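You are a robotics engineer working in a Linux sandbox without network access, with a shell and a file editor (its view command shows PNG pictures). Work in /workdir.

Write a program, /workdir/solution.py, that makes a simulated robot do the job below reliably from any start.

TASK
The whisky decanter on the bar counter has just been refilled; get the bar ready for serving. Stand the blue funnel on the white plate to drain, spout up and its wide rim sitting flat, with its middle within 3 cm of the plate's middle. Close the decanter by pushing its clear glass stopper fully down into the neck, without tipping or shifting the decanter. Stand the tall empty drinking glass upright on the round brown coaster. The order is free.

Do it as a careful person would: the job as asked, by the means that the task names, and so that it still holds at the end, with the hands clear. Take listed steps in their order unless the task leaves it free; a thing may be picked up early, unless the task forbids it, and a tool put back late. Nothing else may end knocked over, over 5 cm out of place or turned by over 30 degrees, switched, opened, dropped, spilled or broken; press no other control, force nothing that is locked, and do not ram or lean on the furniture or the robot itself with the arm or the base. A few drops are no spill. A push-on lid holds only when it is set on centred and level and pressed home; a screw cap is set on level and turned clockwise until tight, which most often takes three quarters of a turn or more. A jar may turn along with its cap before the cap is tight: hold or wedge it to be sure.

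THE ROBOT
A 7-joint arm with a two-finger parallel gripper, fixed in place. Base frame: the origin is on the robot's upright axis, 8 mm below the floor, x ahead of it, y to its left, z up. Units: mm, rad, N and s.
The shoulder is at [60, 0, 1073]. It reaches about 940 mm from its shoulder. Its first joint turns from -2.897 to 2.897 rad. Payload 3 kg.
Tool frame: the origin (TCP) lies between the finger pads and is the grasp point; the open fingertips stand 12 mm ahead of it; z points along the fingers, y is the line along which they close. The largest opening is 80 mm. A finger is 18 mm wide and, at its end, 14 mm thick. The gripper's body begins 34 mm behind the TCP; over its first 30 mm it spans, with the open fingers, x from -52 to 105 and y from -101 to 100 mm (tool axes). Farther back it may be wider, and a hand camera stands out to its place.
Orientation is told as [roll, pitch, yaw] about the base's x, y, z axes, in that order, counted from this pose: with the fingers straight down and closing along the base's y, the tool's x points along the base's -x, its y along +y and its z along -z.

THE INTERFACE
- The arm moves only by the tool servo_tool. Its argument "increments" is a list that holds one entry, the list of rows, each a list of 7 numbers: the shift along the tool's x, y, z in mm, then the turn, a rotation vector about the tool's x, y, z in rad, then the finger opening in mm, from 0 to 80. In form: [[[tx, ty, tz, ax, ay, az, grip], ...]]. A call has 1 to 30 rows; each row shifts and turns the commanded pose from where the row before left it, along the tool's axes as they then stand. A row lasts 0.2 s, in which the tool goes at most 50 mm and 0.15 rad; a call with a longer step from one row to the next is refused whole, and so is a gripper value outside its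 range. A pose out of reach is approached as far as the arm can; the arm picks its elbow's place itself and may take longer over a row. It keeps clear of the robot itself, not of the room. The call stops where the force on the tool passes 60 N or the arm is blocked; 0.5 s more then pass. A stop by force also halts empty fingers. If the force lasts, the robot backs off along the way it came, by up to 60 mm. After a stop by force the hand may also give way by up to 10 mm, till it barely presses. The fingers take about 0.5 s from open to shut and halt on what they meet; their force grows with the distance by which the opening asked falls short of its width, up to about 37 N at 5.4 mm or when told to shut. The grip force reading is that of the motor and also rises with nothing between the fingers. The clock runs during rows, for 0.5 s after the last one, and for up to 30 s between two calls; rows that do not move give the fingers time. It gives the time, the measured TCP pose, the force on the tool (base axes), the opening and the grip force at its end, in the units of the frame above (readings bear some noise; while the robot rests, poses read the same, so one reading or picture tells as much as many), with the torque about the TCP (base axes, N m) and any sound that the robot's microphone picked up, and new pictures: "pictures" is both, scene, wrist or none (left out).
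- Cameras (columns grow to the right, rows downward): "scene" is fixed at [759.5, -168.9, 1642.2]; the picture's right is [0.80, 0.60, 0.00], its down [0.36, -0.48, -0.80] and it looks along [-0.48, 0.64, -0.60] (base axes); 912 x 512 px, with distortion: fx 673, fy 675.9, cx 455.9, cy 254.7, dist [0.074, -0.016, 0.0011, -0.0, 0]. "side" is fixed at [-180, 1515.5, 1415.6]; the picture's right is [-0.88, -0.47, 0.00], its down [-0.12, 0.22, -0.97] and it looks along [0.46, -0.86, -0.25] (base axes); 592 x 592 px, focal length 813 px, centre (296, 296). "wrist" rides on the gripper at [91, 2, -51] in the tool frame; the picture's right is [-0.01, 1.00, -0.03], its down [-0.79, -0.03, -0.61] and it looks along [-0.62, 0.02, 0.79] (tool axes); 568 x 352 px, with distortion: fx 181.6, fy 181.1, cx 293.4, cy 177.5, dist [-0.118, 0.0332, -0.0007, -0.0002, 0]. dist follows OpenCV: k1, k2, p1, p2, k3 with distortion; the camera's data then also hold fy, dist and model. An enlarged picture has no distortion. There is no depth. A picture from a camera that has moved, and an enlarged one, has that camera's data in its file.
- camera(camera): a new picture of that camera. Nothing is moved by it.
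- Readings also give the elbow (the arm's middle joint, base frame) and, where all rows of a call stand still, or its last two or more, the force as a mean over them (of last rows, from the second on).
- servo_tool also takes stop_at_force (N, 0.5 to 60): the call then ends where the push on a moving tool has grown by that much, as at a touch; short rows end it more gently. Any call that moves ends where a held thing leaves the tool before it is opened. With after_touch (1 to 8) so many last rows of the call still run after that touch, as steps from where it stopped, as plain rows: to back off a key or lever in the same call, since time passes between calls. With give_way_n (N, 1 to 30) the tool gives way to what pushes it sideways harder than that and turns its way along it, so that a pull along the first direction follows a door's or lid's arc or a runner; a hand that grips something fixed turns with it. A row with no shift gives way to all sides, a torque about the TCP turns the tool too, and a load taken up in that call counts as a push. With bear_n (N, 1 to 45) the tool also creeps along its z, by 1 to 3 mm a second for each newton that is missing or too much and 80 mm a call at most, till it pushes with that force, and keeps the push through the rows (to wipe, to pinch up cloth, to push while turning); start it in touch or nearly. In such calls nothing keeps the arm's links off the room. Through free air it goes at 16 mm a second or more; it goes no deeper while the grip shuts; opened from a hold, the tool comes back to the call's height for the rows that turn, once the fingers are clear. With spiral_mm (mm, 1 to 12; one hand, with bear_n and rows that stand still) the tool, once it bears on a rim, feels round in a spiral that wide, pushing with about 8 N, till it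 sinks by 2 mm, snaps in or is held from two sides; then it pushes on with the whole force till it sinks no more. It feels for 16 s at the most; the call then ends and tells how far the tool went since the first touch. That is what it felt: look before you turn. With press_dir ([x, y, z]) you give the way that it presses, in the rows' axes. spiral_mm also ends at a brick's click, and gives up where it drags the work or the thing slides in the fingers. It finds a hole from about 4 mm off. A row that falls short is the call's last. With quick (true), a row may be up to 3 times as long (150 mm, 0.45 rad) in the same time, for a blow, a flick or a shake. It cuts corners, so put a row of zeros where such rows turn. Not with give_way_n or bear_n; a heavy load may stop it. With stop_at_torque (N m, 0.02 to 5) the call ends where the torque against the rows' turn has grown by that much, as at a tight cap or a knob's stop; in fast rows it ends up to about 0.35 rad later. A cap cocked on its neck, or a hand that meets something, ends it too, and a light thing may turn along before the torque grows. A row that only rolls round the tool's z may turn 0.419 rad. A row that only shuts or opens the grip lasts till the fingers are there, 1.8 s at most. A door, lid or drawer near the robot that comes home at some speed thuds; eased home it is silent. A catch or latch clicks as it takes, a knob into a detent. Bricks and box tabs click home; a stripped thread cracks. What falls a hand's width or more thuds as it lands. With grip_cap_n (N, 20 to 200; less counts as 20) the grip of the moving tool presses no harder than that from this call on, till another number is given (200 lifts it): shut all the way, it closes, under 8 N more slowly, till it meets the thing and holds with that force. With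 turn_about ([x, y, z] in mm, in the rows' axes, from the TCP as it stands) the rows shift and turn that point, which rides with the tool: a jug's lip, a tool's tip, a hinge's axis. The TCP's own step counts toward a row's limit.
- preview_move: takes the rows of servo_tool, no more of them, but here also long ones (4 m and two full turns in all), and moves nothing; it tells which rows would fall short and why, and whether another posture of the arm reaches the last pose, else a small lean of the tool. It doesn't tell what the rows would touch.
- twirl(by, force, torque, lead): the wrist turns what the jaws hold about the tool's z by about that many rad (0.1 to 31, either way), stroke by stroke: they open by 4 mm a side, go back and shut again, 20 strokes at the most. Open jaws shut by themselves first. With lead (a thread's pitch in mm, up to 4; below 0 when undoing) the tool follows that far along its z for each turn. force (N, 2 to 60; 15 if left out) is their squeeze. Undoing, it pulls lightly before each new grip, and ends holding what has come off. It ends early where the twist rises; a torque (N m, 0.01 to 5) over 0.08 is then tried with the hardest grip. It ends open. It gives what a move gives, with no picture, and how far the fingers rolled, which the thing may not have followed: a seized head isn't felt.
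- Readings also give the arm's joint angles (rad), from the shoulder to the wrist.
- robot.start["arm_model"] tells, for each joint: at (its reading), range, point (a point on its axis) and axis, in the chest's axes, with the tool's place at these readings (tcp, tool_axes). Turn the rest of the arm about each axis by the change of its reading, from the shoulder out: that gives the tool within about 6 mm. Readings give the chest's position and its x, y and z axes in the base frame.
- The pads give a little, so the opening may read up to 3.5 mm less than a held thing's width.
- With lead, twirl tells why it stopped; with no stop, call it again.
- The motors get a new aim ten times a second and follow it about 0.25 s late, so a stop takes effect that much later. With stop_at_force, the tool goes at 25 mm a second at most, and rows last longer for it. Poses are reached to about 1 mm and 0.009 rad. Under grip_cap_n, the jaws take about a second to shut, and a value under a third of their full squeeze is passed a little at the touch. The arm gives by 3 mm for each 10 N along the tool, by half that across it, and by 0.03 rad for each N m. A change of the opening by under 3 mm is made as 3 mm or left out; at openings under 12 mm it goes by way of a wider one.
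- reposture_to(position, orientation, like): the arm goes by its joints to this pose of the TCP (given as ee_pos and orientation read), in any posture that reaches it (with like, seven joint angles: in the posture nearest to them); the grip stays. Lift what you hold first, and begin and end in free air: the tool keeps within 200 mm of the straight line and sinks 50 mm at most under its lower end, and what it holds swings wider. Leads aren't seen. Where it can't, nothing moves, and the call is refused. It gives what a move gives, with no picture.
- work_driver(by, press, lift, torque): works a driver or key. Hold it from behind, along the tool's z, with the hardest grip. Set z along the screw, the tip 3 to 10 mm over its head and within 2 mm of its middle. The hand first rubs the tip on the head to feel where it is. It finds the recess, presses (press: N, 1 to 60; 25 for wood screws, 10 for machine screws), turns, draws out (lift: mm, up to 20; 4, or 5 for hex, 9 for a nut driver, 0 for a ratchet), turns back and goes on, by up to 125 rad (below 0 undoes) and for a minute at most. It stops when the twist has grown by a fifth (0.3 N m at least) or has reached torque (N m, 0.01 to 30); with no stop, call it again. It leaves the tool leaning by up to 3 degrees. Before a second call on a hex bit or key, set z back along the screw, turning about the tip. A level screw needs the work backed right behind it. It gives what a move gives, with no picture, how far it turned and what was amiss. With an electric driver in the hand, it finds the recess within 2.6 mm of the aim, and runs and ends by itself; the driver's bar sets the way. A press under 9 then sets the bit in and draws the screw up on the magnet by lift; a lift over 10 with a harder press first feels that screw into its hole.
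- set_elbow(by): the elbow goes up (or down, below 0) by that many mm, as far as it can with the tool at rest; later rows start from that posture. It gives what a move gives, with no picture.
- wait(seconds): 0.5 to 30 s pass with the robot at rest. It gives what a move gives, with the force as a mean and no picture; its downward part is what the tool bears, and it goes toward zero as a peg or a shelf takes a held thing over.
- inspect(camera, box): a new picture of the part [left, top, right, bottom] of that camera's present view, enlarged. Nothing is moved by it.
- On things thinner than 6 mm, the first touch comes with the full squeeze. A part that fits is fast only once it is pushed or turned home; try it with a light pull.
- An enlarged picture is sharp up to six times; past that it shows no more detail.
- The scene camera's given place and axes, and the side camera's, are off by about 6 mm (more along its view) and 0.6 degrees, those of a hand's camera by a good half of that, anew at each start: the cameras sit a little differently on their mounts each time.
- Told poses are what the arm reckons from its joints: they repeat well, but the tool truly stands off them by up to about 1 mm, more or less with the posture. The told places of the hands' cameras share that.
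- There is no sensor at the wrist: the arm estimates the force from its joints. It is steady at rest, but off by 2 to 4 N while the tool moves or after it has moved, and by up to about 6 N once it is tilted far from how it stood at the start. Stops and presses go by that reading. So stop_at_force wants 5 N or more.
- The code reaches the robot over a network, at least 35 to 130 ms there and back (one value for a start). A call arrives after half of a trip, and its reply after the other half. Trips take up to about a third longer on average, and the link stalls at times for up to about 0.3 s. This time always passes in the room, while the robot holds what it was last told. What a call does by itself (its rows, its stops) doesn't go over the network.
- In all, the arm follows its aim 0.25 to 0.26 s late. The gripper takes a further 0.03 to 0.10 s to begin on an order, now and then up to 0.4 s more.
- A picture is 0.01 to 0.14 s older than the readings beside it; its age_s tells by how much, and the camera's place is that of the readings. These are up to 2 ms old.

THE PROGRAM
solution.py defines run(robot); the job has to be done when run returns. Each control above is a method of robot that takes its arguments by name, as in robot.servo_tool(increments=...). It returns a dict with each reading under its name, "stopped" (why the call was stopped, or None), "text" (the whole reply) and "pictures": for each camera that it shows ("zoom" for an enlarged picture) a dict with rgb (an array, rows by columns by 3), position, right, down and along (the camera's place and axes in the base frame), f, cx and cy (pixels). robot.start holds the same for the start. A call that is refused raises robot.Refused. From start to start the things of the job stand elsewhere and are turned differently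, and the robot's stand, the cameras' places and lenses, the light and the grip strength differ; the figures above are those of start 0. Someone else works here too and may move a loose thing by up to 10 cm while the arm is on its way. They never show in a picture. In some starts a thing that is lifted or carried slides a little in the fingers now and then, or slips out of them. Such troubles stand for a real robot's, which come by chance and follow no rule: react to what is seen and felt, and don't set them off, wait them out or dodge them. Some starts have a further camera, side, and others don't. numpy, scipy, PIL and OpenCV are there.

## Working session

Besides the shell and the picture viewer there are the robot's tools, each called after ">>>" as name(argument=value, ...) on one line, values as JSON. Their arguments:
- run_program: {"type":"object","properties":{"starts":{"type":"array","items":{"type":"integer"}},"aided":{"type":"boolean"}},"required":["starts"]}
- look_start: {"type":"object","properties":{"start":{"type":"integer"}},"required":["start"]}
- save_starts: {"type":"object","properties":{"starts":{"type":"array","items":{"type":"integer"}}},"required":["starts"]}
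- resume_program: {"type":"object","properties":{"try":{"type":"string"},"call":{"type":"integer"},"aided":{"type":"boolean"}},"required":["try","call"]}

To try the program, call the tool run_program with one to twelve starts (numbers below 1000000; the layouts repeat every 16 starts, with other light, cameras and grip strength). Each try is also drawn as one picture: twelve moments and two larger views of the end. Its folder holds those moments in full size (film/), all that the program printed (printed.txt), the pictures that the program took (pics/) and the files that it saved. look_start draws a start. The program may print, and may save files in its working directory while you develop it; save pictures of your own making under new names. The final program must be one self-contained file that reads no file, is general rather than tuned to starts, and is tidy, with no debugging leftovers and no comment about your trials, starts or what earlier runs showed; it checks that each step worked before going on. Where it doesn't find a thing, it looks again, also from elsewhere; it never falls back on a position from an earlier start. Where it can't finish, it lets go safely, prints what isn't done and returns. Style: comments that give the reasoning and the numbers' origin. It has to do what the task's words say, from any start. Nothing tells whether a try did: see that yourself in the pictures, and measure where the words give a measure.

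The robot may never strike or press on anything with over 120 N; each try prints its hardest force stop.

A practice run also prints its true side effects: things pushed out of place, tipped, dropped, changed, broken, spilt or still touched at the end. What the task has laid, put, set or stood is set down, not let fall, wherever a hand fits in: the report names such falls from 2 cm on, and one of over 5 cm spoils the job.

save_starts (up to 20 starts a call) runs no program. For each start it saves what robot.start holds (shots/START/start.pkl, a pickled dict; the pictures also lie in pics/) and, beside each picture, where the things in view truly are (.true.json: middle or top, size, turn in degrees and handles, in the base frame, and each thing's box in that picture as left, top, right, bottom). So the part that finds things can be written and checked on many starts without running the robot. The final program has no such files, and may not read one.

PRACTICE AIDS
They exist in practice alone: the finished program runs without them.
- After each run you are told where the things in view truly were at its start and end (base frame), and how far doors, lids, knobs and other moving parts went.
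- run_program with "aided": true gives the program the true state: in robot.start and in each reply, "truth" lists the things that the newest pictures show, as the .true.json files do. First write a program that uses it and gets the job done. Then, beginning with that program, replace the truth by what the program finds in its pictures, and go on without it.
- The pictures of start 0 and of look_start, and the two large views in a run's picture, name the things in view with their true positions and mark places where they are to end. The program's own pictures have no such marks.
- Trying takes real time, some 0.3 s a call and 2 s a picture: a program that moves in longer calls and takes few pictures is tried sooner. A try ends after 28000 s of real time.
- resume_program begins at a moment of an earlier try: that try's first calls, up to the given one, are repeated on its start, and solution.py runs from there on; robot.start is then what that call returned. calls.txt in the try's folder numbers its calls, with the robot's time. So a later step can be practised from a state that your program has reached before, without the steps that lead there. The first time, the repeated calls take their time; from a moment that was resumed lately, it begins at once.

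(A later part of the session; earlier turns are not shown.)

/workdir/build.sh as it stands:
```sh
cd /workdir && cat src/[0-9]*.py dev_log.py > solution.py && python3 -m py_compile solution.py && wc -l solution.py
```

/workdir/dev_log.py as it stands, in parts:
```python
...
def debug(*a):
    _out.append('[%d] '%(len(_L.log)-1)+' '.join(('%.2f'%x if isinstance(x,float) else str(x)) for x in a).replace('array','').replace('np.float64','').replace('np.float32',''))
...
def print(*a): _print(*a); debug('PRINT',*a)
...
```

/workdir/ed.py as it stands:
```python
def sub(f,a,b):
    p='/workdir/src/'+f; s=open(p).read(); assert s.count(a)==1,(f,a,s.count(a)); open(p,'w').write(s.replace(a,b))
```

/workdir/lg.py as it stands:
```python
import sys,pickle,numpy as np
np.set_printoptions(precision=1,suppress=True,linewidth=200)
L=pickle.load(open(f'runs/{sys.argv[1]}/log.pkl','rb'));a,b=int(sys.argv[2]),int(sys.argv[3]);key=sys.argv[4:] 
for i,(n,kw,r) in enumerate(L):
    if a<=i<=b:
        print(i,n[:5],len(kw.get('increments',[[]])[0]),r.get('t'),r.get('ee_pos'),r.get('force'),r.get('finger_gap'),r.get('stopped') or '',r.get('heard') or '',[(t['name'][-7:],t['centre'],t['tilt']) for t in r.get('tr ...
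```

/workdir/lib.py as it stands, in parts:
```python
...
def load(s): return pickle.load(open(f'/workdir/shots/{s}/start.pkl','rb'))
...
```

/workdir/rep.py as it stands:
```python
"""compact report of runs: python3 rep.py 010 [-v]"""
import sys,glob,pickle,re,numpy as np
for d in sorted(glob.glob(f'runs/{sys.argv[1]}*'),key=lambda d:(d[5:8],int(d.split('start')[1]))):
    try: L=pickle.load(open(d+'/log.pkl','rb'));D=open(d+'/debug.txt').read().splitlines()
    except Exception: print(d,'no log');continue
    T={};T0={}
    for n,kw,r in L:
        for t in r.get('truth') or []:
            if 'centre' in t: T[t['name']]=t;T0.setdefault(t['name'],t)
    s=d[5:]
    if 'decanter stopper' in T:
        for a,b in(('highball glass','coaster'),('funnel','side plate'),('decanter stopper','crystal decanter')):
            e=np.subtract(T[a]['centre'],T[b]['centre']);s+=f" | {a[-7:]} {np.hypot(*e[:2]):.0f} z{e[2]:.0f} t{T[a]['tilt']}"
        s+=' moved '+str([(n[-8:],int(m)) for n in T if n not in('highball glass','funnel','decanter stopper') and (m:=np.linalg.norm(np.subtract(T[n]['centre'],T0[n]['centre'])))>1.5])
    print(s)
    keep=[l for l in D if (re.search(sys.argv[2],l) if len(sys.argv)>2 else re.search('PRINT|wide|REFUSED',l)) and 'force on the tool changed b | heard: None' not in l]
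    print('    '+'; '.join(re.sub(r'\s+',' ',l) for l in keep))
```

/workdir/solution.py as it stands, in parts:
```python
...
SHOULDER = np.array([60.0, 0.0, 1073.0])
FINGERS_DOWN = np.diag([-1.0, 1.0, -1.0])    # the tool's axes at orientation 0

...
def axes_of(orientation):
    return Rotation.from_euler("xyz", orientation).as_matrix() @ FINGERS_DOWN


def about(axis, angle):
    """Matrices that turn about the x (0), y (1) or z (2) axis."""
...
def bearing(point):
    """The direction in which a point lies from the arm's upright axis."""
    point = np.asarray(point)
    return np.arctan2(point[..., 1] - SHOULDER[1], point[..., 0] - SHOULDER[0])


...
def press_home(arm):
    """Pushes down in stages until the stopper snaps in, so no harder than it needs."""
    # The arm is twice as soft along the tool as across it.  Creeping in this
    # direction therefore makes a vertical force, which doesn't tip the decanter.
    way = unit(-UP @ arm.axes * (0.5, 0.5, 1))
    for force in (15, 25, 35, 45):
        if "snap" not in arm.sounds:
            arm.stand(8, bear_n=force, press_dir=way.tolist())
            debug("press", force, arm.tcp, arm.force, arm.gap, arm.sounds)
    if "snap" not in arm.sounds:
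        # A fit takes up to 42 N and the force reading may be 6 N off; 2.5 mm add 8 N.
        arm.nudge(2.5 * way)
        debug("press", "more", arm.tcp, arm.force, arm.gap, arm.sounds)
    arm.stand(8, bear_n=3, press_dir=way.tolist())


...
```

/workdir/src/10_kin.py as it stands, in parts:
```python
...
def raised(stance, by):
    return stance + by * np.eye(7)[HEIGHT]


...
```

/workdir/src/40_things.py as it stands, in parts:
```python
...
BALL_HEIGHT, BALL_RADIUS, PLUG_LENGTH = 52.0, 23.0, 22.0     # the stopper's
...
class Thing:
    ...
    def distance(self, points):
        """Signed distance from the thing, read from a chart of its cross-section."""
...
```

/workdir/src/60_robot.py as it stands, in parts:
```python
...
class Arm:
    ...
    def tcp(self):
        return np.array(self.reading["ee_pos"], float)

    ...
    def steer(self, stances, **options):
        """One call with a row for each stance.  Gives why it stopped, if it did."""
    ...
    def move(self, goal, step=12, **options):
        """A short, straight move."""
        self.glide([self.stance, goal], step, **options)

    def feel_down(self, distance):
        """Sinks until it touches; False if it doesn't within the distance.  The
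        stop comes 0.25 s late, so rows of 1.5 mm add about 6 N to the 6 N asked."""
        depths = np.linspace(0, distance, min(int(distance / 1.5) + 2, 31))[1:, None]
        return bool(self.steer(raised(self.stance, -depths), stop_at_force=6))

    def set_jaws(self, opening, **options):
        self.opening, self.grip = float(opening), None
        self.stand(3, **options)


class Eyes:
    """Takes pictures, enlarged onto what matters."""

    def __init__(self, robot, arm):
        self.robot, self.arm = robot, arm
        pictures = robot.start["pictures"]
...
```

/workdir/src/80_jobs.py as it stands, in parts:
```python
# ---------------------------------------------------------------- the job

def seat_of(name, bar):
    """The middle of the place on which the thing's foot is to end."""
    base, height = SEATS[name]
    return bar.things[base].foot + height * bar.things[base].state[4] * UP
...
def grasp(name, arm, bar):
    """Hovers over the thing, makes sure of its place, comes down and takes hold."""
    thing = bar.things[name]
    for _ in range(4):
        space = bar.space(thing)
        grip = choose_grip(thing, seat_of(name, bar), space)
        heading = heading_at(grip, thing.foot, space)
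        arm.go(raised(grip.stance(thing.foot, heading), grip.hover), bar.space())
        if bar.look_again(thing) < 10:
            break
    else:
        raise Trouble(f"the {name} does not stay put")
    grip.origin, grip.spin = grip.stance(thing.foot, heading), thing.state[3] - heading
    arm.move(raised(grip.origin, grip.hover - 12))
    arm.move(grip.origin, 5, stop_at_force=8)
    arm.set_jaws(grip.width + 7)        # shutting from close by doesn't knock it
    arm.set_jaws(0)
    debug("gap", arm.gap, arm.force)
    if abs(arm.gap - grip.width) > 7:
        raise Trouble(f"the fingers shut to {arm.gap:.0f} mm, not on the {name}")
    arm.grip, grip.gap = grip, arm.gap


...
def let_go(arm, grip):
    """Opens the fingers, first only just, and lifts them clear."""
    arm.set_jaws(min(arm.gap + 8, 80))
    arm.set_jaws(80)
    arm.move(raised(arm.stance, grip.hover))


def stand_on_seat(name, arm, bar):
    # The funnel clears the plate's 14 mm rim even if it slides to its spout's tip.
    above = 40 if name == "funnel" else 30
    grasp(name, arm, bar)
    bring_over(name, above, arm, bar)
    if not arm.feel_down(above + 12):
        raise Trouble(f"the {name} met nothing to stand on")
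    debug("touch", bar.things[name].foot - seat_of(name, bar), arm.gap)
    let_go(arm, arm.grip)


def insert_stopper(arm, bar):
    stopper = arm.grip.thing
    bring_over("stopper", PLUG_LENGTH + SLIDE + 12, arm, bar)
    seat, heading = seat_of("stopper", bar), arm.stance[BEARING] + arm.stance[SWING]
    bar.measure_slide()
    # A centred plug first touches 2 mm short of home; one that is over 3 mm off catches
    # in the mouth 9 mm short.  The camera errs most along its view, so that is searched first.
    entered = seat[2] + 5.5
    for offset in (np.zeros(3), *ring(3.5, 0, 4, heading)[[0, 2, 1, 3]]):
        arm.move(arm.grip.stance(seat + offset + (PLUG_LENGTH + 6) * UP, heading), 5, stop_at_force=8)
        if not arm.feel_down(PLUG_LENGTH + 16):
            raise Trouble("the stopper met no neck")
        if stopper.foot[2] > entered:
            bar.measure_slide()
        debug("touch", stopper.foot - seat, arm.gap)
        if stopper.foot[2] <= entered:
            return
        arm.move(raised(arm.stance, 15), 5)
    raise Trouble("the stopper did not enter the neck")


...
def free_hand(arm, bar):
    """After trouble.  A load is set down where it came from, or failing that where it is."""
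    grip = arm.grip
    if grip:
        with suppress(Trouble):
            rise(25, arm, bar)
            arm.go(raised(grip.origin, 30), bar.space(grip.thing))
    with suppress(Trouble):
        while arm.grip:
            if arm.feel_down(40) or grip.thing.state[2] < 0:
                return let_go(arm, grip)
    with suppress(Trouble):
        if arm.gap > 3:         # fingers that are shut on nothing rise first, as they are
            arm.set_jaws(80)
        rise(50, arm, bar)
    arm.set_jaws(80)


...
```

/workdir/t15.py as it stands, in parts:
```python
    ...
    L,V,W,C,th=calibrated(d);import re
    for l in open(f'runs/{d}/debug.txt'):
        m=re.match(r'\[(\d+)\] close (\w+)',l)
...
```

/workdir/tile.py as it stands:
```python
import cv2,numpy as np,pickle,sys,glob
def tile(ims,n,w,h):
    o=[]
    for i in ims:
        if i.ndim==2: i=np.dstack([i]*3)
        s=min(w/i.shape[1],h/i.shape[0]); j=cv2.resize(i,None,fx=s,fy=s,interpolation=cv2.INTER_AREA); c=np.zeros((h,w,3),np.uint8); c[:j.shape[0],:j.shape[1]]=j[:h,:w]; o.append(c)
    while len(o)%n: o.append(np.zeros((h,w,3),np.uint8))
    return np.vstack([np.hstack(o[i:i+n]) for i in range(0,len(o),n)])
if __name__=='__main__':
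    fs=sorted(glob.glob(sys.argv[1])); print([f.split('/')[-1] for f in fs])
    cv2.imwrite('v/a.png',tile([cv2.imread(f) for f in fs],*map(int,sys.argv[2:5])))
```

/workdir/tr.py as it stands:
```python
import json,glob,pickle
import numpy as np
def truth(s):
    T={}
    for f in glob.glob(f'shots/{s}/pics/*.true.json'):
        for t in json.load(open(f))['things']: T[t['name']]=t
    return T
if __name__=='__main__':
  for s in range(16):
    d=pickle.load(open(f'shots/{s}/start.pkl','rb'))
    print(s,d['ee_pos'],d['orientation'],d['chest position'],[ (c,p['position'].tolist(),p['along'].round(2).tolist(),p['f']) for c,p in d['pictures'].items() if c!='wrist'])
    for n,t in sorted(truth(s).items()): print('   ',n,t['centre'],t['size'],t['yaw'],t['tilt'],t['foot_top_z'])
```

```bash
cd /workdir && python3 lg.py 012_start69 51 57 funnel plate | cut -c1-230; grep -n touch runs/012_*/debug.txt | cut -d: -f1,3 | sed 's#runs/012_start##; s#/debug.txt##' | tr '\n' ';'
```

```text
51 servo 18 94.5 [236.2, 432.7, 1062.0] [0.1, -0.7, -1.9] 16.3   [('funnel', [228.0, 432.0, 1025.0], 0), ('e plate', [227.0, 430.0, 928.0], 0)]
52 inspe 0 None None None None   [('funnel', [228.0, 432.0, 1025.0], 0), ('e plate', [227.0, 430.0, 928.0], 0)]
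53 servo 2 95.6 [235.8, 432.0, 1061.8] [1.7, 0.3, -5.1] 16.3   [('funnel', [227.0, 430.0, 1025.0], 0), ('e plate', [227.0, 430.0, 928.0], 0)]
54 servo 30 99.4 [235.4, 432.2, 1035.8] [-1.1, -0.7, -2.9] 16.3 stopped in row 16: the force on the tool changed by as much as was asked; the commanded pose now lies on the row's line, as far along as the tool got  [('funnel', [22
55 servo 3 100.8 [235.4, 432.2, 1035.9] [-1.0, -0.8, -2.5] 24.1   [('funnel', [227.0, 430.0, 987.0], 0), ('e plate', [227.0, 430.0, 928.0], 0)]
56 servo 3 102.3 [235.4, 432.2, 1035.9] [-0.9, -0.6, -2.6] 79.9   [('funnel', [227.0, 430.0, 987.0], 0), ('e plate', [227.0, 430.0, 928.0], 0)]
57 servo 10 104.9 [235.6, 431.9, 1097.0] [-2.4, -2.1, -2.8] 79.9   [('funnel', [227.0, 430.0, 987.0], 0), ('e plate', [227.0, 430.0, 928.0], 0)]
67:[37] touch [-0.6  1.   0.4] 64.00;67:[60] touch [-9.3 -0.9  1.1] 16.50;67:[82] touch [0.3 0.3 1.7] 47.50;68:[39] touch [ 1.6 -0.5 13.2] 62.40;68:[55] touch [-9.8  0.7  1.7] 16.50;68:[76] touch [0.2 1.3 2. ] 47.70;69:[38] touch [ 0.   0.5 -0. ] 63.90;69:[54] touch [ 9.   2.7 14.3] 16.30;69:[75] touch [-0.7 -0.1  0.6] 47.60;70:[41] touch [ 0.6 -0.   0. ] 64.70;70:[59] touch [7.  6.5 1.3] 16.40;70:[80] touch [ 0.1 -0.   0.7] 48.00;72:[38] touch [0.2 0.5 0.1] 64.00;72:[57] touch [9.4 3.5 1. ] 16.30;72:[78] touch [-0.4  0.4  1.6] 47.40;73:[42] touch [-0.5 -0.6  0. ] 64.80;73:[60] touch [5.9 7.1 0.9] 16.70;73:[84] touch [-0.2 -1.1  1.3] 48.00;74:[40] touch [ 0.8 -1.3 -0.2] 64.20;74:[58] touch [2.8 9.1 1.2] 16.50;74:[79] touch [-0.6 -0.4  0.3] 47.90;75:[44] touch [0.9 0.7 0.3] 64.80;75:[60] touch [-8.9  4.9  1.2] 16.40;75:[83] touch [ 0.8 -0.   0.6] 48.00;76:[36] touch [1.1 0.4 0.2] 62.30;76:[53] touch [ 9.  -5.   1.4] 16.40;76:[75] touch [ 1.3 -0.2  0.9] 47.90;77:[40] touch [0.2 0.4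 0.2] 64.70;77:[56] touch [-9.9  2.2  1.3] 16.40;77:[81] touch [0.8 0.6 0. ] 47.80;78:[88] touch [-1.4  1.3  0.5] 62.20;78:[191] touch [-0.9 -0.5  2.5] 47.80;78:[216] touch [-8.6 -4.3 -6.4] 17.20;79:[39] touch [ 0.  -0.4  0.1] 62.40;79:[56] touch [ 6.4 -8.1  1.8] 16.40;79:[77] touch [0.2 0.6 1.9] 47.60;
```

```bash
cd /workdir && python3 - <<'E'
from ed import sub
s=open('src/60_robot.py').read()
a=s.index('    def feel_down');b=s.index('    def set_jaws')
s=s[:a]+'''    def feel_down(self, distance):
        """Sinks until it touches; False if it doesn't within the distance.  The stop
        comes 0.25 s late, so rows of 1.5 mm add about 6 N to the 6 N asked.  The force
        reading can wander by as much, so a touch counts only if a second go ends there too."""
        floor, touched_at = self.tcp[2] - distance, np.inf
        for _ in range(12):
            depths = np.arange(1.5, min(self.tcp[2] - floor + 9, 46), 1.5)
            if self.steer(raised(self.stance, -depths[:, None]), stop_at_force=6):
                if self.tcp[2] > touched_at - 1.5:
                    return True
                touched_at = self.tcp[2]
            if self.tcp[2] < floor:
                break
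        return False

'''+s[b:]
open('src/60_robot.py','w').write(s)
sub('80_jobs.py','arm.move(grip.origin, 5, stop_at_force=8)','arm.move(grip.origin, 5, stop_at_force=BUMP)')
sub('80_jobs.py','heading), 5, stop_at_force=8)','heading), 5, stop_at_force=BUMP)')
sub('80_jobs.py','''# ---------------------------------------------------------------- the job
''','''# ---------------------------------------------------------------- the job

BUMP = 11       # N: safely more than the force reading wanders, which is 4 N either way

''')
sub('80_jobs.py','arm.feel_down(above + 12)','arm.feel_down(above + 15)')
sub('80_jobs.py','arm.feel_down(PLUG_LENGTH + 16)','arm.feel_down(PLUG_LENGTH + 14)')
sub('80_jobs.py','''        while arm.grip:
            if arm.feel_down(40) or grip.thing.state[2] < 0:
                return let_go(arm, grip)
''','''        if arm.grip:
            arm.feel_down(max(grip.thing.state[2], 0) + 15)
            return let_go(arm, grip)
''')
E
sh build.sh
```

```text
1547 solution.py
```

>>> run_program(starts=[78,80,81,82,83,84,85,86,87,88,89,90], aided=true)

```text
start 78: the program ran to its end; ended at 245 s after 126 calls; force stops 0; side effects: none; picture: runs/013_start78/film.png
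truly, at the start (base frame, mm): funnel middle [281.0, 240.0, 972.0], turned -102.0 degrees; side plate middle [99.0, 523.0, 919.0], turned -125.0 degrees; crystal decanter middle [427.0, 134.0, 1013.0], turned 91.0 degrees; highball glass middle [394.0, 496.0, 982.0], turned -25.0 degrees; coaster middle [218.0, 701.0, 913.0], turned 62.0 degrees; whisky tumbler middle [304.0, 592.0, 1447.0], turned -32.0 degrees; whisky tumbler middle [390.0, 517.0, 1447.0], turned -47.0 degrees
truly, at the end (base frame, mm): funnel middle [98.0, 524.0, 978.0], turned 27.0 degrees; side plate middle [99.0, 523.0, 919.0], turned -125.0 degrees; crystal decanter middle [427.0, 134.0, 1013.0], turned 91.0 degrees; highball glass middle [213.0, 703.0, 989.0], turned -13.0 degrees; coaster middle [218.0, 701.0, 913.0], turned 62.0 degrees; decanter stopper middle [427.0, 134.0, 1132.0], turned -30.0 degrees; oregano jar middle [585.0, 183.0, 957.0], turned -89.0 degrees
truly, parts that move: left glass cabinet right door turns from 0 (shut) to 92 (open) degrees: 0 at the start, 0 to 0 on the way, 0 at the end; left glass cabinet left door turns from 0 (shut) to 92 (open) degrees: 11.7 at the start, 11.7 to 11.7 on the way, 11.7 at the end; left bar cabinet drawer slides from 0 (shut) to 408 (open) mm: 0 at the start, 0 to 0 on the way, 0 at the end
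The bar is ready.

start 80: the program ran to its end; ended at 218 s after 115 calls; force stops 0; side effects: none; picture: runs/013_start80/film.png
truly, at the start (base frame, mm): funnel middle [325.0, 342.0, 985.0], turned -136.0 degrees; side plate middle [244.0, 553.0, 932.0], turned 112.0 degrees; crystal decanter middle [447.0, 209.0, 1026.0], turned -73.0 degrees; highball glass middle [479.0, 551.0, 995.0], turned -47.0 degrees; coaster middle [576.0, 670.0, 926.0], turned 151.0 degrees; whisky tumbler middle [491.0, 591.0, 1460.0], turned -55.0 degrees; whisky tumbler middle [418.0, 679.0, 1460.0], turned -40.0 degrees; decanter stopper middle [509.0, 356.0, 960.0], turned -11.0 degrees
truly, at the end (base frame, mm): funnel middle [244.0, 554.0, 991.0], turned -94.0 degrees; side plate middle [244.0, 553.0, 932.0], turned 112.0 degrees; crystal decanter middle [447.0, 209.0, 1026.0], turned -73.0 degrees; highball glass middle [576.0, 668.0, 1002.0], turned 45.0 degrees; coaster middle [576.0, 670.0, 926.0], turned 151.0 degrees; decanter stopper middle [447.0, 209.0, 1145.0], turned -10.0 degrees
truly, parts that move: left bar cabinet drawer slides from 0 (shut) to 408 (open) mm: 0 at the start, 0 to 0 on the way, 0 at the end
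The bar is ready.

start 81: the program ran to its end; ended at 255 s after 139 calls; force stops 0; side effects: none; picture: runs/013_start81/film.png
truly, at the start (base frame, mm): funnel middle [386.0, 506.0, 968.0], turned 76.0 degrees; side plate middle [130.0, 543.0, 915.0], turned -27.0 degrees; crystal decanter middle [541.0, 448.0, 1009.0], turned 42.0 degrees; highball glass middle [272.0, 745.0, 978.0], turned 170.0 degrees; coaster middle [114.0, 755.0, 909.0], turned -28.0 degrees
truly, at the end (base frame, mm): funnel middle [130.0, 543.0, 974.0], turned 106.0 degrees; side plate middle [130.0, 543.0, 915.0], turned -27.0 degrees; crystal decanter middle [542.0, 447.0, 1009.0], turned 42.0 degrees; highball glass middle [115.0, 754.0, 985.0], turned 176.0 degrees; coaster middle [114.0, 755.0, 909.0], turned -28.0 degrees; decanter stopper middle [542.0, 447.0, 1128.0], turned -2.0 degrees
truly, parts that move: left bar cabinet drawer slides from 0 (shut) to 408 (open) mm: 52.2 at the start, 52.2 to 52.2 on the way, 52.2 at the end
Looking again, because the stopper slipped out of the fingers.
The bar is ready.

start 82: the program ran to its end; ended at 198 s after 106 calls; force stops 0; side effects: none; picture: runs/013_start82/film.png
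truly, at the start (base frame, mm): funnel middle [333.0, 453.0, 974.0], turned 65.0 degrees; side plate middle [204.0, 611.0, 922.0], turned -49.0 degrees; crystal decanter middle [443.0, 275.0, 1015.0], turned 89.0 degrees; highball glass middle [468.0, 569.0, 984.0], turned -58.0 degrees; coaster middle [391.0, 689.0, 915.0], turned -94.0 degrees; decanter stopper middle [554.0, 425.0, 950.0], turned -49.0 degrees
truly, at the end (base frame, mm): funnel middle [204.0, 612.0, 980.0], turned 84.0 degrees; side plate middle [204.0, 612.0, 922.0], turned -49.0 degrees; crystal decanter middle [442.0, 275.0, 1015.0], turned 89.0 degrees; highball glass middle [390.0, 687.0, 991.0], turned -53.0 degrees; coaster middle [391.0, 689.0, 915.0], turned -94.0 degrees; decanter stopper middle [442.0, 275.0, 1135.0], turned 19.0 degrees; rooibos box middle [628.0, 336.0, 972.0], turned -166.0 degrees
truly, parts that move: left bar cabinet drawer slides from 0 (shut) to 408 (open) mm: 0 at the start, 0 to 0 on the way, 0 at the end
The bar is ready.

start 83: the program ran to its end; ended at 202 s after 109 calls; force stops 0; side effects: none; picture: runs/013_start83/film.png
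truly, at the start (base frame, mm): funnel middle [410.0, 299.0, 976.0], turned -24.0 degrees; side plate middle [237.0, 559.0, 923.0], turned 32.0 degrees; crystal decanter middle [498.0, 171.0, 1017.0], turned -140.0 degrees; highball glass middle [487.0, 546.0, 986.0], turned 135.0 degrees; coaster middle [344.0, 742.0, 917.0], turned -161.0 degrees
truly, at the end (base frame, mm): funnel middle [237.0, 561.0, 982.0], turned 39.0 degrees; side plate middle [237.0, 559.0, 923.0], turned 32.0 degrees; crystal decanter middle [497.0, 171.0, 1017.0], turned -140.0 degrees; highball glass middle [346.0, 743.0, 993.0], turned 151.0 degrees; coaster middle [344.0, 742.0, 917.0], turned -161.0 degrees; decanter stopper middle [497.0, 171.0, 1136.0], turned -64.0 degrees
truly, parts that move: left bar cabinet drawer slides from 0 (shut) to 408 (open) mm: 0 at the start, 0 to 0 on the way, 0 at the end
The bar is ready.

start 84: the program ran to its end; ended at 219 s after 108 calls; force stops 0; side effects: none; picture: runs/013_start84/film.png
truly, at the start (base frame, mm): funnel middle [342.0, 499.0, 973.0], turned -25.0 degrees; side plate middle [173.0, 657.0, 921.0], turned -24.0 degrees; crystal decanter middle [450.0, 246.0, 1014.0], turned -34.0 degrees; highball glass middle [447.0, 611.0, 983.0], turned -48.0 degrees; coaster middle [314.0, 882.0, 914.0], turned -92.0 degrees
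truly, at the end (base frame, mm): funnel middle [172.0, 660.0, 979.0], turned -6.0 degrees; side plate middle [173.0, 657.0, 921.0], turned -24.0 degrees; crystal decanter middle [449.0, 246.0, 1014.0], turned -34.0 degrees; highball glass middle [314.0, 883.0, 990.0], turned -59.0 degrees; coaster middle [314.0, 882.0, 914.0], turned -92.0 degrees; decanter stopper middle [449.0, 246.0, 1134.0], turned -41.0 degrees; drink can middle [667.0, 333.0, 972.0], turned -141.0 degrees
truly, parts that move: left bar cabinet drawer slides from 0 (shut) to 408 (open) mm: 0 at the start, 0 to 0 on the way, 0 at the end
The bar is ready.

start 85: the program ran to its end; ended at 216 s after 116 calls; force stops 0; side effects: none; picture: runs/013_start85/film.png
truly, at the start (base frame, mm): funnel middle [429.0, 331.0, 981.0], turned 174.0 degrees; side plate middle [227.0, 430.0, 928.0], turned 41.0 degrees; crystal decanter middle [501.0, 148.0, 1022.0], turned -23.0 degrees; highball glass middle [496.0, 490.0, 991.0], turned 166.0 degrees; coaster middle [326.0, 725.0, 922.0], turned 79.0 degrees; whisky tumbler middle [511.0, 528.0, 1455.0], turned -45.0 degrees; whisky tumbler middle [602.0, 454.0, 1455.0], turned -36.0 degrees
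truly, at the end (base frame, mm): funnel middle [227.0, 430.0, 987.0], turned -157.0 degrees; side plate middle [227.0, 430.0, 928.0], turned 41.0 degrees; crystal decanter middle [501.0, 147.0, 1022.0], turned -23.0 degrees; highball glass middle [327.0, 722.0, 998.0], turned -175.0 degrees; coaster middle [326.0, 725.0, 922.0], turned 79.0 degrees; decanter stopper middle [501.0, 147.0, 1141.0], turned -46.0 degrees; whisky tumbler middle [602.0, 454.0, 1455.0], turned -36.0 degrees
truly, parts that move: left bar cabinet drawer slides from 0 (shut) to 408 (open) mm: 0 at the start, 0 to 0 on the way, 0 at the end; middle bar cabinet drawer slides from 0 (shut) to 334 (open) mm: 0 at the start, 0 to 0 on the way, 0 at the end
The bar is ready.

start 86: the program ran to its end; ended at 216 s after 108 calls; force stops 0; side effects: none; picture: runs/013_start86/film.png
truly, at the start (base frame, mm): funnel middle [328.0, 432.0, 984.0], turned -141.0 degrees; side plate middle [179.0, 664.0, 932.0], turned 85.0 degrees; crystal decanter middle [430.0, 268.0, 1026.0], turned -130.0 degrees; highball glass middle [417.0, 555.0, 995.0], turned -64.0 degrees; coaster middle [346.0, 884.0, 925.0], turned -28.0 degrees; whisky tumbler middle [509.0, 568.0, 1459.0], turned -43.0 degrees; whisky tumbler middle [427.0, 652.0, 1459.0], turned -51.0 degrees; decanter stopper middle [495.0, 438.0, 960.0], turned -46.0 degrees
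truly, at the end (base frame, mm): funnel middle [179.0, 665.0, 991.0], turned -123.0 degrees; side plate middle [179.0, 664.0, 932.0], turned 85.0 degrees; crystal decanter middle [430.0, 267.0, 1026.0], turned -130.0 degrees; highball glass middle [342.0, 884.0, 1002.0], turned -49.0 degrees; coaster middle [346.0, 883.0, 925.0], turned -28.0 degrees; decanter stopper middle [430.0, 267.0, 1145.0], turned -32.0 degrees; whisky tumbler middle [509.0, 568.0, 1459.0], turned -43.0 degrees
truly, parts that move: left bar cabinet drawer slides from 0 (shut) to 408 (open) mm: 0 at the start, 0 to 0 on the way, 0 at the end
The bar is ready.

start 87: the program ran to its end; ended at 197 s after 110 calls; force stops 0; side effects: none; picture: runs/013_start87/film.png
truly, at the start (base frame, mm): funnel middle [424.0, 350.0, 968.0], turned -130.0 degrees; side plate middle [257.0, 519.0, 915.0], turned 101.0 degrees; crystal decanter middle [523.0, 220.0, 1009.0], turned -138.0 degrees; highball glass middle [471.0, 554.0, 978.0], turned 37.0 degrees; coaster middle [391.0, 790.0, 909.0], turned 167.0 degrees; whisky tumbler middle [662.0, 420.0, 1443.0], turned -42.0 degrees; whisky tumbler middle [588.0, 508.0, 1443.0], turned -47.0 degrees; whisky tumbler middle [512.0, 598.0, 1443.0], turned -56.0 degrees; decanter stopper middle [564.0, 380.0, 943.0], turned -50.0 degrees; drink can middle [666.0, 343.0, 966.0], turned 88.0 degrees
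truly, at the end (base frame, mm): funnel middle [258.0, 521.0, 974.0], turned -86.0 degrees; side plate middle [257.0, 519.0, 915.0], turned 101.0 degrees; crystal decanter middle [523.0, 221.0, 1009.0], turned -138.0 degrees; highball glass middle [391.0, 788.0, 985.0], turned 50.0 degrees; coaster middle [391.0, 790.0, 909.0], turned 167.0 degrees; decanter stopper middle [523.0, 221.0, 1128.0], turned -7.0 degrees; whisky tumbler middle [662.0, 420.0, 1443.0], turned -42.0 degrees; drink can middle [666.0, 343.0, 966.0], turned 88.0 degrees; whisky tumbler middle [588.0, 508.0, 1443.0], turned -47.0 degrees
truly, parts that move: left bar cabinet drawer slides from 0 (shut) to 408 (open) mm: 0 at the start, 0 to 0 on the way, 0 at the end
The bar is ready.

start 88: the program ran to its end; ended at 213 s after 111 calls; force stops 0; side effects: none; picture: runs/013_start88/film.png
truly, at the start (base frame, mm): funnel middle [246.0, 412.0, 979.0], turned 141.0 degrees; side plate middle [69.0, 667.0, 926.0], turned -48.0 degrees; crystal decanter middle [389.0, 294.0, 1020.0], turned -180.0 degrees; highball glass middle [407.0, 610.0, 989.0], turned 143.0 degrees; coaster middle [393.0, 815.0, 920.0], turned 69.0 degrees
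truly, at the end (base frame, mm): funnel middle [68.0, 668.0, 985.0], turned -162.0 degrees; side plate middle [69.0, 667.0, 926.0], turned -48.0 degrees; crystal decanter middle [389.0, 294.0, 1020.0], turned -180.0 degrees; highball glass middle [391.0, 813.0, 996.0], turned 150.0 degrees; coaster middle [393.0, 815.0, 920.0], turned 69.0 degrees; decanter stopper middle [389.0, 294.0, 1139.0], turned -29.0 degrees; whisky tumbler middle [482.0, 587.0, 1453.0], turned -41.0 degrees
truly, parts that move: left bar cabinet drawer slides from 0 (shut) to 408 (open) mm: 0 at the start, 0 to 0 on the way, 0 at the end
The bar is ready.

start 89: the program ran to its end; ended at 229 s after 117 calls; force stops 0; side effects: none; picture: runs/013_start89/film.png
truly, at the start (base frame, mm): funnel middle [501.0, 87.0, 971.0], turned -162.0 degrees; side plate middle [457.0, 367.0, 919.0], turned 137.0 degrees; crystal decanter middle [635.0, -28.0, 1012.0], turned -170.0 degrees; highball glass middle [698.0, 228.0, 981.0], turned -176.0 degrees; coaster middle [657.0, 557.0, 912.0], turned 17.0 degrees; whisky tumbler middle [574.0, 456.0, 1446.0], turned -60.0 degrees; whisky tumbler middle [644.0, 363.0, 1446.0], turned -42.0 degrees
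truly, at the end (base frame, mm): funnel middle [457.0, 368.0, 977.0], turned -130.0 degrees; side plate middle [457.0, 367.0, 919.0], turned 137.0 degrees; crystal decanter middle [636.0, -27.0, 1012.0], turned -170.0 degrees; highball glass middle [658.0, 559.0, 988.0], turned -152.0 degrees; coaster middle [657.0, 557.0, 912.0], turned 17.0 degrees; decanter stopper middle [636.0, -27.0, 1132.0], turned 83.0 degrees; whisky tumbler middle [788.0, 181.0, 1446.0], turned -49.0 degrees
truly, parts that move: left bar cabinet drawer slides from 0 (shut) to 408 (open) mm: 0 at the start, 0 to 0 on the way, 0 at the end; middle bar cabinet drawer slides from 0 (shut) to 334 (open) mm: 0 at the start, 0 to 0 on the way, 0 at the end
The bar is ready.

start 90: the program ran to its end; ended at 204 s after 116 calls; force stops 0; side effects: none; picture: runs/013_start90/film.png
truly, at the start (base frame, mm): funnel middle [341.0, 504.0, 969.0], turned -130.0 degrees; side plate middle [106.0, 456.0, 916.0], turned -120.0 degrees; crystal decanter middle [563.0, 410.0, 1010.0], turned -177.0 degrees; highball glass middle [321.0, 678.0, 979.0], turned -12.0 degrees; coaster middle [169.0, 755.0, 910.0], turned -114.0 degrees; whisky tumbler middle [420.0, 667.0, 1443.0], turned -4.0 degrees; whisky tumbler middle [534.0, 655.0, 1443.0], turned 1.0 degrees
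truly, at the end (base frame, mm): funnel middle [106.0, 455.0, 975.0], turned -109.0 degrees; side plate middle [106.0, 456.0, 916.0], turned -120.0 degrees; crystal decanter middle [563.0, 409.0, 1010.0], turned -177.0 degrees; highball glass middle [168.0, 753.0, 986.0], turned 15.0 degrees; coaster middle [169.0, 755.0, 910.0], turned -114.0 degrees; decanter stopper middle [563.0, 409.0, 1129.0], turned -16.0 degrees; wine bottle middle [727.0, 533.0, 1056.0], turned 38.0 degrees; whisky tumbler middle [534.0, 655.0, 1443.0], turned 1.0 degrees; whisky tumbler middle [420.0, 667.0, 1443.0], turned -4.0 degrees
truly, parts that move: left bar cabinet drawer slides from 0 (shut) to 408 (open) mm: 0 at the start, 0 to 0 on the way, 0 at the end
The bar is ready.
```

```bash
cd /workdir && python3 rep.py 013 'wide|more|Not f' | grep -v '^ *$' | cut -c1-130; python3 slides.py 013; cat > scores.py <<'E'
import sys,glob,re,collections,numpy as np
S=collections.defaultdict(list)
for a in sys.argv[1:]:
  for f in glob.glob(f'runs/{a}*/debug.txt'):
    for l in open(f):
        m=re.match(r'\[\d+\] (\w+) \[.*\] ([\d. ]+)$',l)
        if m and m[1] not in('touch',):
            v=[float(x) for x in m[2].split()];S[m[1]+(' seated' if len(v)>1 and v[1]>v[0] else '')].append((max(v),f[14:-10]))
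            if len(v)>1: S[m[1]+' other/best'].append((-round(min(v)/max(v),2),f[14:-10]))
        m=re.match(r'\[\d+\] (close \w+) ([\d.]+)',l)
        if m: S[m[1]].append((float(m[2]),f[14:-10]))
        m=re.match(r'\[\d+\] (head \w+) \S+ \S+ (\S+)',l)
        if m: S[m[1]].append((float(m[2]),f[14:-10]))
for k in sorted(S): v=sorted(S[k]);print(k,len(v),'med',v[len(v)//2][0],*['%s@%s'%x for x in v[:4]])
E
python3 scores.py 011 012 013
```

```text
013_start78 | l glass 5 z76 t0 | funnel 1 z59 t0 | stopper 0 z119 t0 moved [(' tumbler', 114)]
013_start80 | l glass 2 z76 t0 | funnel 1 z59 t0 | stopper 0 z119 t0 moved [(' tumbler', 114)]
013_start81 | l glass 1 z76 t0 | funnel 0 z59 t0 | stopper 0 z119 t0 moved []
013_start82 | l glass 2 z76 t0 | funnel 0 z58 t0 | stopper 0 z120 t0 moved []
013_start83 | l glass 2 z76 t0 | funnel 2 z59 t0 | stopper 0 z119 t0 moved []
013_start84 | l glass 1 z76 t0 | funnel 3 z58 t0 | stopper 0 z120 t0 moved []
013_start85 | l glass 3 z76 t0 | funnel 0 z59 t0 | stopper 0 z119 t0 moved [(' tumbler', 117)]
    [50] wide funnel 0.65 [75.5 -3.8 0. ]
013_start86 | l glass 4 z77 t0 | funnel 1 z59 t0 | stopper 0 z119 t0 moved []
013_start87 | l glass 2 z76 t0 | funnel 2 z59 t0 | stopper 0 z119 t0 moved [(' tumbler', 114)]
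013_start88 | l glass 3 z76 t0 | funnel 1 z59 t0 | stopper 0 z119 t0 moved []
013_start89 | l glass 2 z76 t0 | funnel 1 z58 t0 | stopper 0 z120 t0 moved [(' tumbler', 348)]
013_start90 | l glass 2 z76 t0 | funnel 1 z59 t0 | stopper 0 z119 t0 moved []
    [52] wide funnel 0.90 [-47.6 32.6 0. ]
013_start78 
013_start80 
013_start81 [69] r stopper fell [-5.  8.  1.] tilt 11 dist 13>52 t=126.0; [70] r stopper MOVED [ 5. -5. -1.] tilt 0 dist 52>82 t=129.0
013_start82 [82]  decanter MOVED [-3. -1.  0.] tilt 0 dist 132>132 t=164.7
013_start83 
013_start84 
013_start85 [45] funnel MOVED [68. -2.  0.] tilt 0 dist 419>100 t=81.8
013_start86 [37] l glass slid [-0.  2. -1.] tilt 2 at 307
013_start87 
013_start88 [81] stopper slid [-1. -0. -0.] tilt 3 at 262
013_start89 
013_start90 [48] funnel MOVED [-50.  35.   0.] tilt 0 dist 263>99 t=78.3
close coaster 32 med 0.62 0.54@90 0.55@74 0.57@69 0.57@73
close decanter 31 med 0.61 0.41@71 0.44@73 0.47@87 0.47@89
close funnel 45 med 0.82 0.07@90 0.08@85 0.14@62 0.14@63
close glass 33 med 0.9 0.87@63 0.87@80 0.87@82 0.88@61
close plate 31 med 0.6 0.47@86 0.52@81 0.53@71 0.54@70
close stopper 63 med 0.63 0.41@61 0.46@71 0.47@73 0.48@71
coaster 67 med 0.92 0.69@79 0.81@69 0.82@89 0.83@61
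decanter 67 med 0.83 0.71@69 0.71@86 0.72@69 0.73@67
funnel 34 med 0.72 0.51@83 0.55@69 0.56@61 0.57@86
funnel other/best 67 med -0.02 -0.81@87 -0.8@61 -0.8@66 -0.8@67
funnel seated 33 med 0.99 0.74@78 0.75@83 0.81@62 0.81@69
glass 33 med 0.8 0.68@87 0.7@70 0.74@64 0.74@67
glass other/best 67 med -0.32 -0.59@78 -0.58@62 -0.56@74 -0.53@78
glass seated 34 med 0.9 0.68@86 0.72@73 0.77@67 0.78@88
head funnel 55 med 55.6 32.67@75 35.61@74 35.93@90 35.93@90
head glass 50 med 39.6 15.24@90 16.72@74 25.69@68 26.19@84
head stopper 49 med 24.87 13.36@73 14.52@89 14.77@77 16.61@87
plate 67 med 0.68 0.38@79 0.59@81 0.59@83 0.6@64
stopper 36 med 0.57 0.38@87 0.49@86 0.5@70 0.5@71
stopper other/best 67 med -0.23 -0.48@84 -0.41@64 -0.35@72 -0.34@66
stopper seated 31 med 0.53 0.38@66 0.38@86 0.42@84 0.42@89
```

```bash
cd /workdir && python3 lg.py 013_start82 76 85 stopper crystal | sed 's/stopped in row.*got/STOP/'; grep -E 'head stopper|press|close dec' runs/013_start82/debug.txt;python3 lg.py 013_start88 78 85 stopper crystal | sed 's/stopped in row.*got/STOP/';  grep -E 'head stopper|press|close dec|touch' runs/013_start88/debug.txt; python3 lg.py 013_start81 67 71 stopper | sed 's/stopped in row.*one/STOP/'
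```

```text
76 servo 29 152.6 [442.1, 274.0, 1148.1] [0.6, -0.3, 0.3] 48.1 STOP  [('ecanter', [443.0, 275.0, 1015.0], 0), ('stopper', [442.0, 274.0, 1136.0], 0)]
77 servo 11 153.9 [442.1, 273.9, 1148.1] [1.4, -1.1, 1.9] 48.1 STOP  [('ecanter', [443.0, 274.0, 1015.0], 0), ('stopper', [442.0, 274.0, 1136.0], 0)]
78 servo 8 156.1 [443.2, 274.5, 1148.0] [0.4, -1.5, 15.2] 48.1   [('ecanter', [443.0, 275.0, 1015.0], 0), ('stopper', [443.0, 275.0, 1136.0], 0)]
79 servo 8 158.2 [443.3, 274.8, 1147.9] [-0.5, -2.1, 24.6] 48.1   [('ecanter', [443.0, 275.0, 1015.0], 0), ('stopper', [444.0, 275.0, 1136.0], 0)]
80 servo 8 160.4 [444.0, 275.1, 1147.6] [-2.1, -2.4, 33.7] 48.1   [('ecanter', [444.0, 275.0, 1015.0], 0), ('stopper', [444.0, 276.0, 1135.0], 1)]
81 servo 8 162.5 [444.3, 275.5, 1146.8] [-2.8, -3.2, 43.5] 48.1  snap [('ecanter', [445.0, 276.0, 1015.0], 0), ('stopper', [445.0, 276.0, 1135.0], 1)]
82 servo 8 164.7 [442.3, 274.4, 1146.8] [1.1, -0.1, 2.2] 48.1   [('ecanter', [442.0, 275.0, 1015.0], 0), ('stopper', [442.0, 275.0, 1135.0], 0)]
83 servo 3 166.0 [442.3, 274.4, 1144.8] [1.1, 0.1, -0.4] 56.0   [('ecanter', [442.0, 275.0, 1015.0], 0), ('stopper', [442.0, 275.0, 1135.0], 0)]
84 servo 3 167.4 [442.3, 274.4, 1144.8] [1.0, 0.1, -0.4] 80.0   [('ecanter', [442.0, 275.0, 1015.0], 0), ('stopper', [442.0, 275.0, 1135.0], 0)]
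85 servo 10 169.9 [442.5, 274.6, 1207.6] [0.9, 0.3, -1.6] 80.0   [('ecanter', [442.0, 275.0, 1015.0], 0), ('stopper', [442.0, 275.0, 1135.0], 0)]
[56] head stopper 0.20 0 21.11 -1.28
[65] head stopper 0.20 0 25.20 0.00
[72] close decanter 0.50 [0.  0.5 0. ]
[78] press 15 [ 443.2  274.5 1148. ] [ 0.4 -1.5 15.2] 48.10 
[79] press 25 [ 443.3  274.8 1147.9] [-0.5 -2.1 24.6] 48.10 
[80] press 35 [ 444.   275.1 1147.6] [-2.1 -2.4 33.7] 48.10 
[81] press 45 [ 444.3  275.5 1146.8] [-2.8 -3.2 43.5] 48.10 snap
78 servo 2 159.5 [387.9, 293.5, 1198.4] [1.3, 0.9, -3.6] 47.6   [('ecanter', [389.0, 294.0, 1020.0], 0), ('stopper', [390.0, 295.0, 1185.0], 0)]
79 inspe 0 None None None None   [('ecanter', [389.0, 294.0, 1020.0], 0), ('stopper', [390.0, 295.0, 1185.0], 0)]
80 servo 7 161.7 [389.4, 292.2, 1180.8] [-0.1, 0.4, -1.7] 47.6   [('ecanter', [389.0, 294.0, 1020.0], 0), ('stopper', [391.0, 294.0, 1168.0], 0)]
81 servo 29 166.4 [389.0, 292.3, 1154.2] [0.5, 0.1, -0.1] 47.6 STOP  [('ecanter', [389.0, 294.0, 1020.0], 0), ('stopper', [390.0, 294.0, 1141.0], 3)]
82 servo 12 167.8 [389.0, 292.3, 1154.2] [0.5, 0.3, -0.2] 47.6 STOP  [('ecanter', [389.0, 294.0, 1020.0], 0), ('stopper', [390.0, 294.0, 1141.0], 3)]
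83 servo 8 170.0 [389.1, 292.6, 1153.8] [-2.5, -1.9, 14.4] 47.6   [('ecanter', [389.0, 294.0, 1020.0], 0), ('stopper', [390.0, 294.0, 1141.0], 2)]
84 servo 8 172.2 [389.3, 292.8, 1152.9] [-3.5, -2.5, 24.0] 47.6   [('ecanter', [389.0, 294.0, 1020.0], 0), ('stopper', [390.0, 294.0, 1140.0], 2)]
85 servo 8 174.4 [388.5, 292.3, 1152.3] [-6.4, -4.2, 33.4] 47.6  snap [('ecanter', [390.0, 294.0, 1020.0], 0), ('stopper', [390.0, 294.0, 1139.0], 1)]
[40] touch [-1.2 -0.7  0.1] 64.20
[60] touch [9.9 3.7 1.4] 16.10
[63] head stopper 0.05 0 30.19 -0.56
[72] head stopper 0.05 0 24.02 -0.16
[77] close decanter 0.66 [1.5 0.  0. ]
[82] touch [ 0.4 -0.7  1.5] 47.60
[83] press 15 [ 389.1  292.6 1153.8] [-2.5 -1.9 14.4] 47.60 
[84] press 25 [ 389.3  292.8 1152.9] [-3.5 -2.5 24. ] 47.60 
[85] press 35 [ 388.5  292.3 1152.3] [-6.4 -4.2 33.4] 47.60 snap
67 servo 3 122.0 [481.0, 644.6, 956.3] [0.9, -0.9, 1.3] 52.6   [('stopper', [480.0, 646.0, 943.0], 0)]
68 servo 3 123.4 [481.0, 643.9, 956.4] [-0.1, -0.9, 1.1] 48.0   [('stopper', [481.0, 645.0, 943.0], 0)]
69 servo 13 126.0 [481.2, 645.8, 995.0] [-0.5, -1.4, 11.8] 0.0 STOP  [('stopper', [476.0, 653.0, 944.0], 11)]
70 servo 12 129.0 [481.5, 645.3, 1025.5] [0.7, 0.8, 0.9] 0.0   [('stopper', [481.0, 648.0, 943.0], 0)]
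71 servo 3 130.6 [481.5, 645.4, 1025.5] [0.5, 0.9, 1.0] 80.1   [('stopper', [481.0, 648.0, 943.0], 0)]
```

```bash
cd /workdir && grep -n -B2 -A3 'bear_n' runs/010_start57/solution.py | head -20; cat > t23.py <<'E'
from lib import *
R=[]
for d in sorted(glob.glob('runs/01[0-9]*/log.pkl')):
    L=pickle.load(open(d,'rb'));I=[i for i,(n,kw,r) in enumerate(L) if kw.get('bear_n',0)>5]
    if not I: continue
    a=[r for n,kw,r in L[:I[0]] if 'ee_pos' in r][-1];b=L[I[-1]][2];A=axes_of(a['orientation']);B=about(2,bearing(a['ee_pos']))
    dec=lambda r:np.array([t['centre'] for t in r['truth'] if t['name']=='crystal decanter'][0]) if r.get('truth') else np.zeros(3)
    w=A@L[I[0]][1]['press_dir']
    if b['force'][2]>22: R.append((round((A[:,2]@B)[0],2),d[5:8]+d[14:-8],'dir',(w@B)[:2],'F',np.subtract(b['force'],a['force'])@B,'tcp',np.subtract(b['ee_pos'],a['ee_pos'])@B,'dec',((dec(b)-dec(a))@B)[:2],'rot',np.degrees(Rotation.from_matrix(axes_of(b['orientation'])@A.T).as_rotvec()@B)[:2]))
for r in sorted(R,key=lambda r:r[0]): print(*r)
E
python3 t23.py
```

```text
1300-    way = unit(-UP @ arm.axes * (0.5, 0.5, 1)).tolist()
1301-    for force in (20, 45, 3):
1302:        arm.stand(10, bear_n=force, press_dir=way)
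1303-        debug("press", force, arm.tcp - pose_of(seated)[0], arm.force - before, arm.gap, arm.reading.get("heard"))
1304-    let_go(arm)
1305-
0.0 01061 dir [0.  0.1] F [-3.24  2.85 42.7 ] tcp [ 0.15  1.13 -0.4 ] dec [0. 0.] rot [-0.76 -0.94]
0.0 01267 dir [ 0. -0.] F [-3.6  -0.96 25.9 ] tcp [-0.3  -0.21 -1.3 ] dec [0. 0.] rot [ 0.18 -0.65]
-0.0 01380 dir [-0. -0.] F [-3.22  1.4  41.5 ] tcp [-0.3   0.28 -1.4 ] dec [0. 0.] rot [ 0.  -1.1]
-0.0 01383 dir [-0.  0.] F [-4.05 -0.45 42.3 ] tcp [ 0.37 -0.15 -1.3 ] dec [0. 0.] rot [-0.03 -1.03]
-0.0 01384 dir [-0.  0.] F [-5.    0.32 32.6 ] tcp [ 0.28  0.06 -1.2 ] dec [0. 0.] rot [-0.03 -0.6 ]
0.01 01161 dir [0.  0.1] F [-4.69 -1.78 42.2 ] tcp [ 0.21  0.07 -1.4 ] dec [0. 0.] rot [-0.42 -0.49]
0.01 01276 dir [0.   0.08] F [-2.33 -1.67 22.6 ] tcp [-0.14  0.39 -1.4 ] dec [-0.11  0.99] rot [-0.13 -0.39]
0.01 01277 dir [0.  0.1] F [ 0.22  0.35 23.6 ] tcp [ 0.01  0.71 -1.3 ] dec [0.72 0.7 ] rot [-0.29 -0.22]
0.05 01054 dir [0.03 0.  ] F [-5.62 -0.25 41.6 ] tcp [ 0.46  0.29 -1.5 ] dec [0. 0.] rot [ 0.11 -0.68]
0.05 01162 dir [0.02 0.01] F [-3.76  0.2  25.  ] tcp [ 0.31 -0.33 -1.4 ] dec [0. 0.] rot [-0.07 -0.33]
0.05 01165 dir [0.03 0.01] F [-0.59  0.69 21.2 ] tcp [ 0.7   0.31 -1.1 ] dec [1.41 0.05] rot [-0.23 -0.53]
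0.05 01381 dir [0.02 0.  ] F [-1.4  -0.34 22.7 ] tcp [ 0.63  0.1  -1.1 ] dec [0.68 0.73] rot [-0.23 -0.57]
0.05 01385 dir [0.03 0.  ] F [-0.85 -0.66 23.8 ] tcp [ 1.04  0.28 -1.1 ] dec [1.27 0.63] rot [-0.   -0.63]
0.05 01388 dir [ 0.02 -0.  ] F [-8.15  1.22 33.6 ] tcp [-0.37  0.33 -1.9 ] dec [ 0.75 -0.66] rot [-0.31 -1.17]
0.06 01060 dir [0.03 0.01] F [-2.46  0.42 45.  ] tcp [ 1.06  0.42 -2.2 ] dec [0. 0.] rot [ 0.27 -1.35]
0.06 01270 dir [0.03 0.  ] F [-3.24  0.12 23.4 ] tcp [ 0.4   0.21 -1.2 ] dec [0. 0.] rot [-0.23 -0.  ]
0.14 01057 dir [0.07 0.18] F [-8.89 -4.36 41.6 ] tcp [-0.23  0.59 -1.2 ] dec [0. 0.] rot [-0.02 -0.39]
0.14 01389 dir [0.07 0.18] F [-2.25 -3.12 23.8 ] tcp [ 1.34  1.17 -1.1 ] dec [1.95 1.1 ] rot [ 0.03 -0.57]
0.2 01166 dir [ 0.1  -0.02] F [-5.47 -1.62 46.7 ] tcp [2.5  0.05 0.  ] dec [ 2.21 -0.35] rot [ 0.02 -1.28]
0.2 01382 dir [ 0.1 -0. ] F [-4.64  0.74 41.6 ] tcp [ 2.72  0.02 -1.3 ] dec [2.79 0.46] rot [ 0.11 -1.15]
0.23 01390 dir [0.11 0.05] F [-3.37 -1.77 21.2 ] tcp [ 0.    0.64 -1.3 ] dec [0. 0.] rot [ 0.12 -0.57]
0.35 01387 dir [ 0.17 -0.  ] F [-8.09 -0.46 32.1 ] tcp [ 1.87  0.21 -1.3 ] dec [ 0.9  -0.43] rot [-0.21 -1.09]
0.44 01171 dir [ 0.21 -0.02] F [-4.05  1.26 20.5 ] tcp [ 1.12 -0.2  -1.  ] dec [1.33 0.48] rot [-0.04 -0.51]
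```

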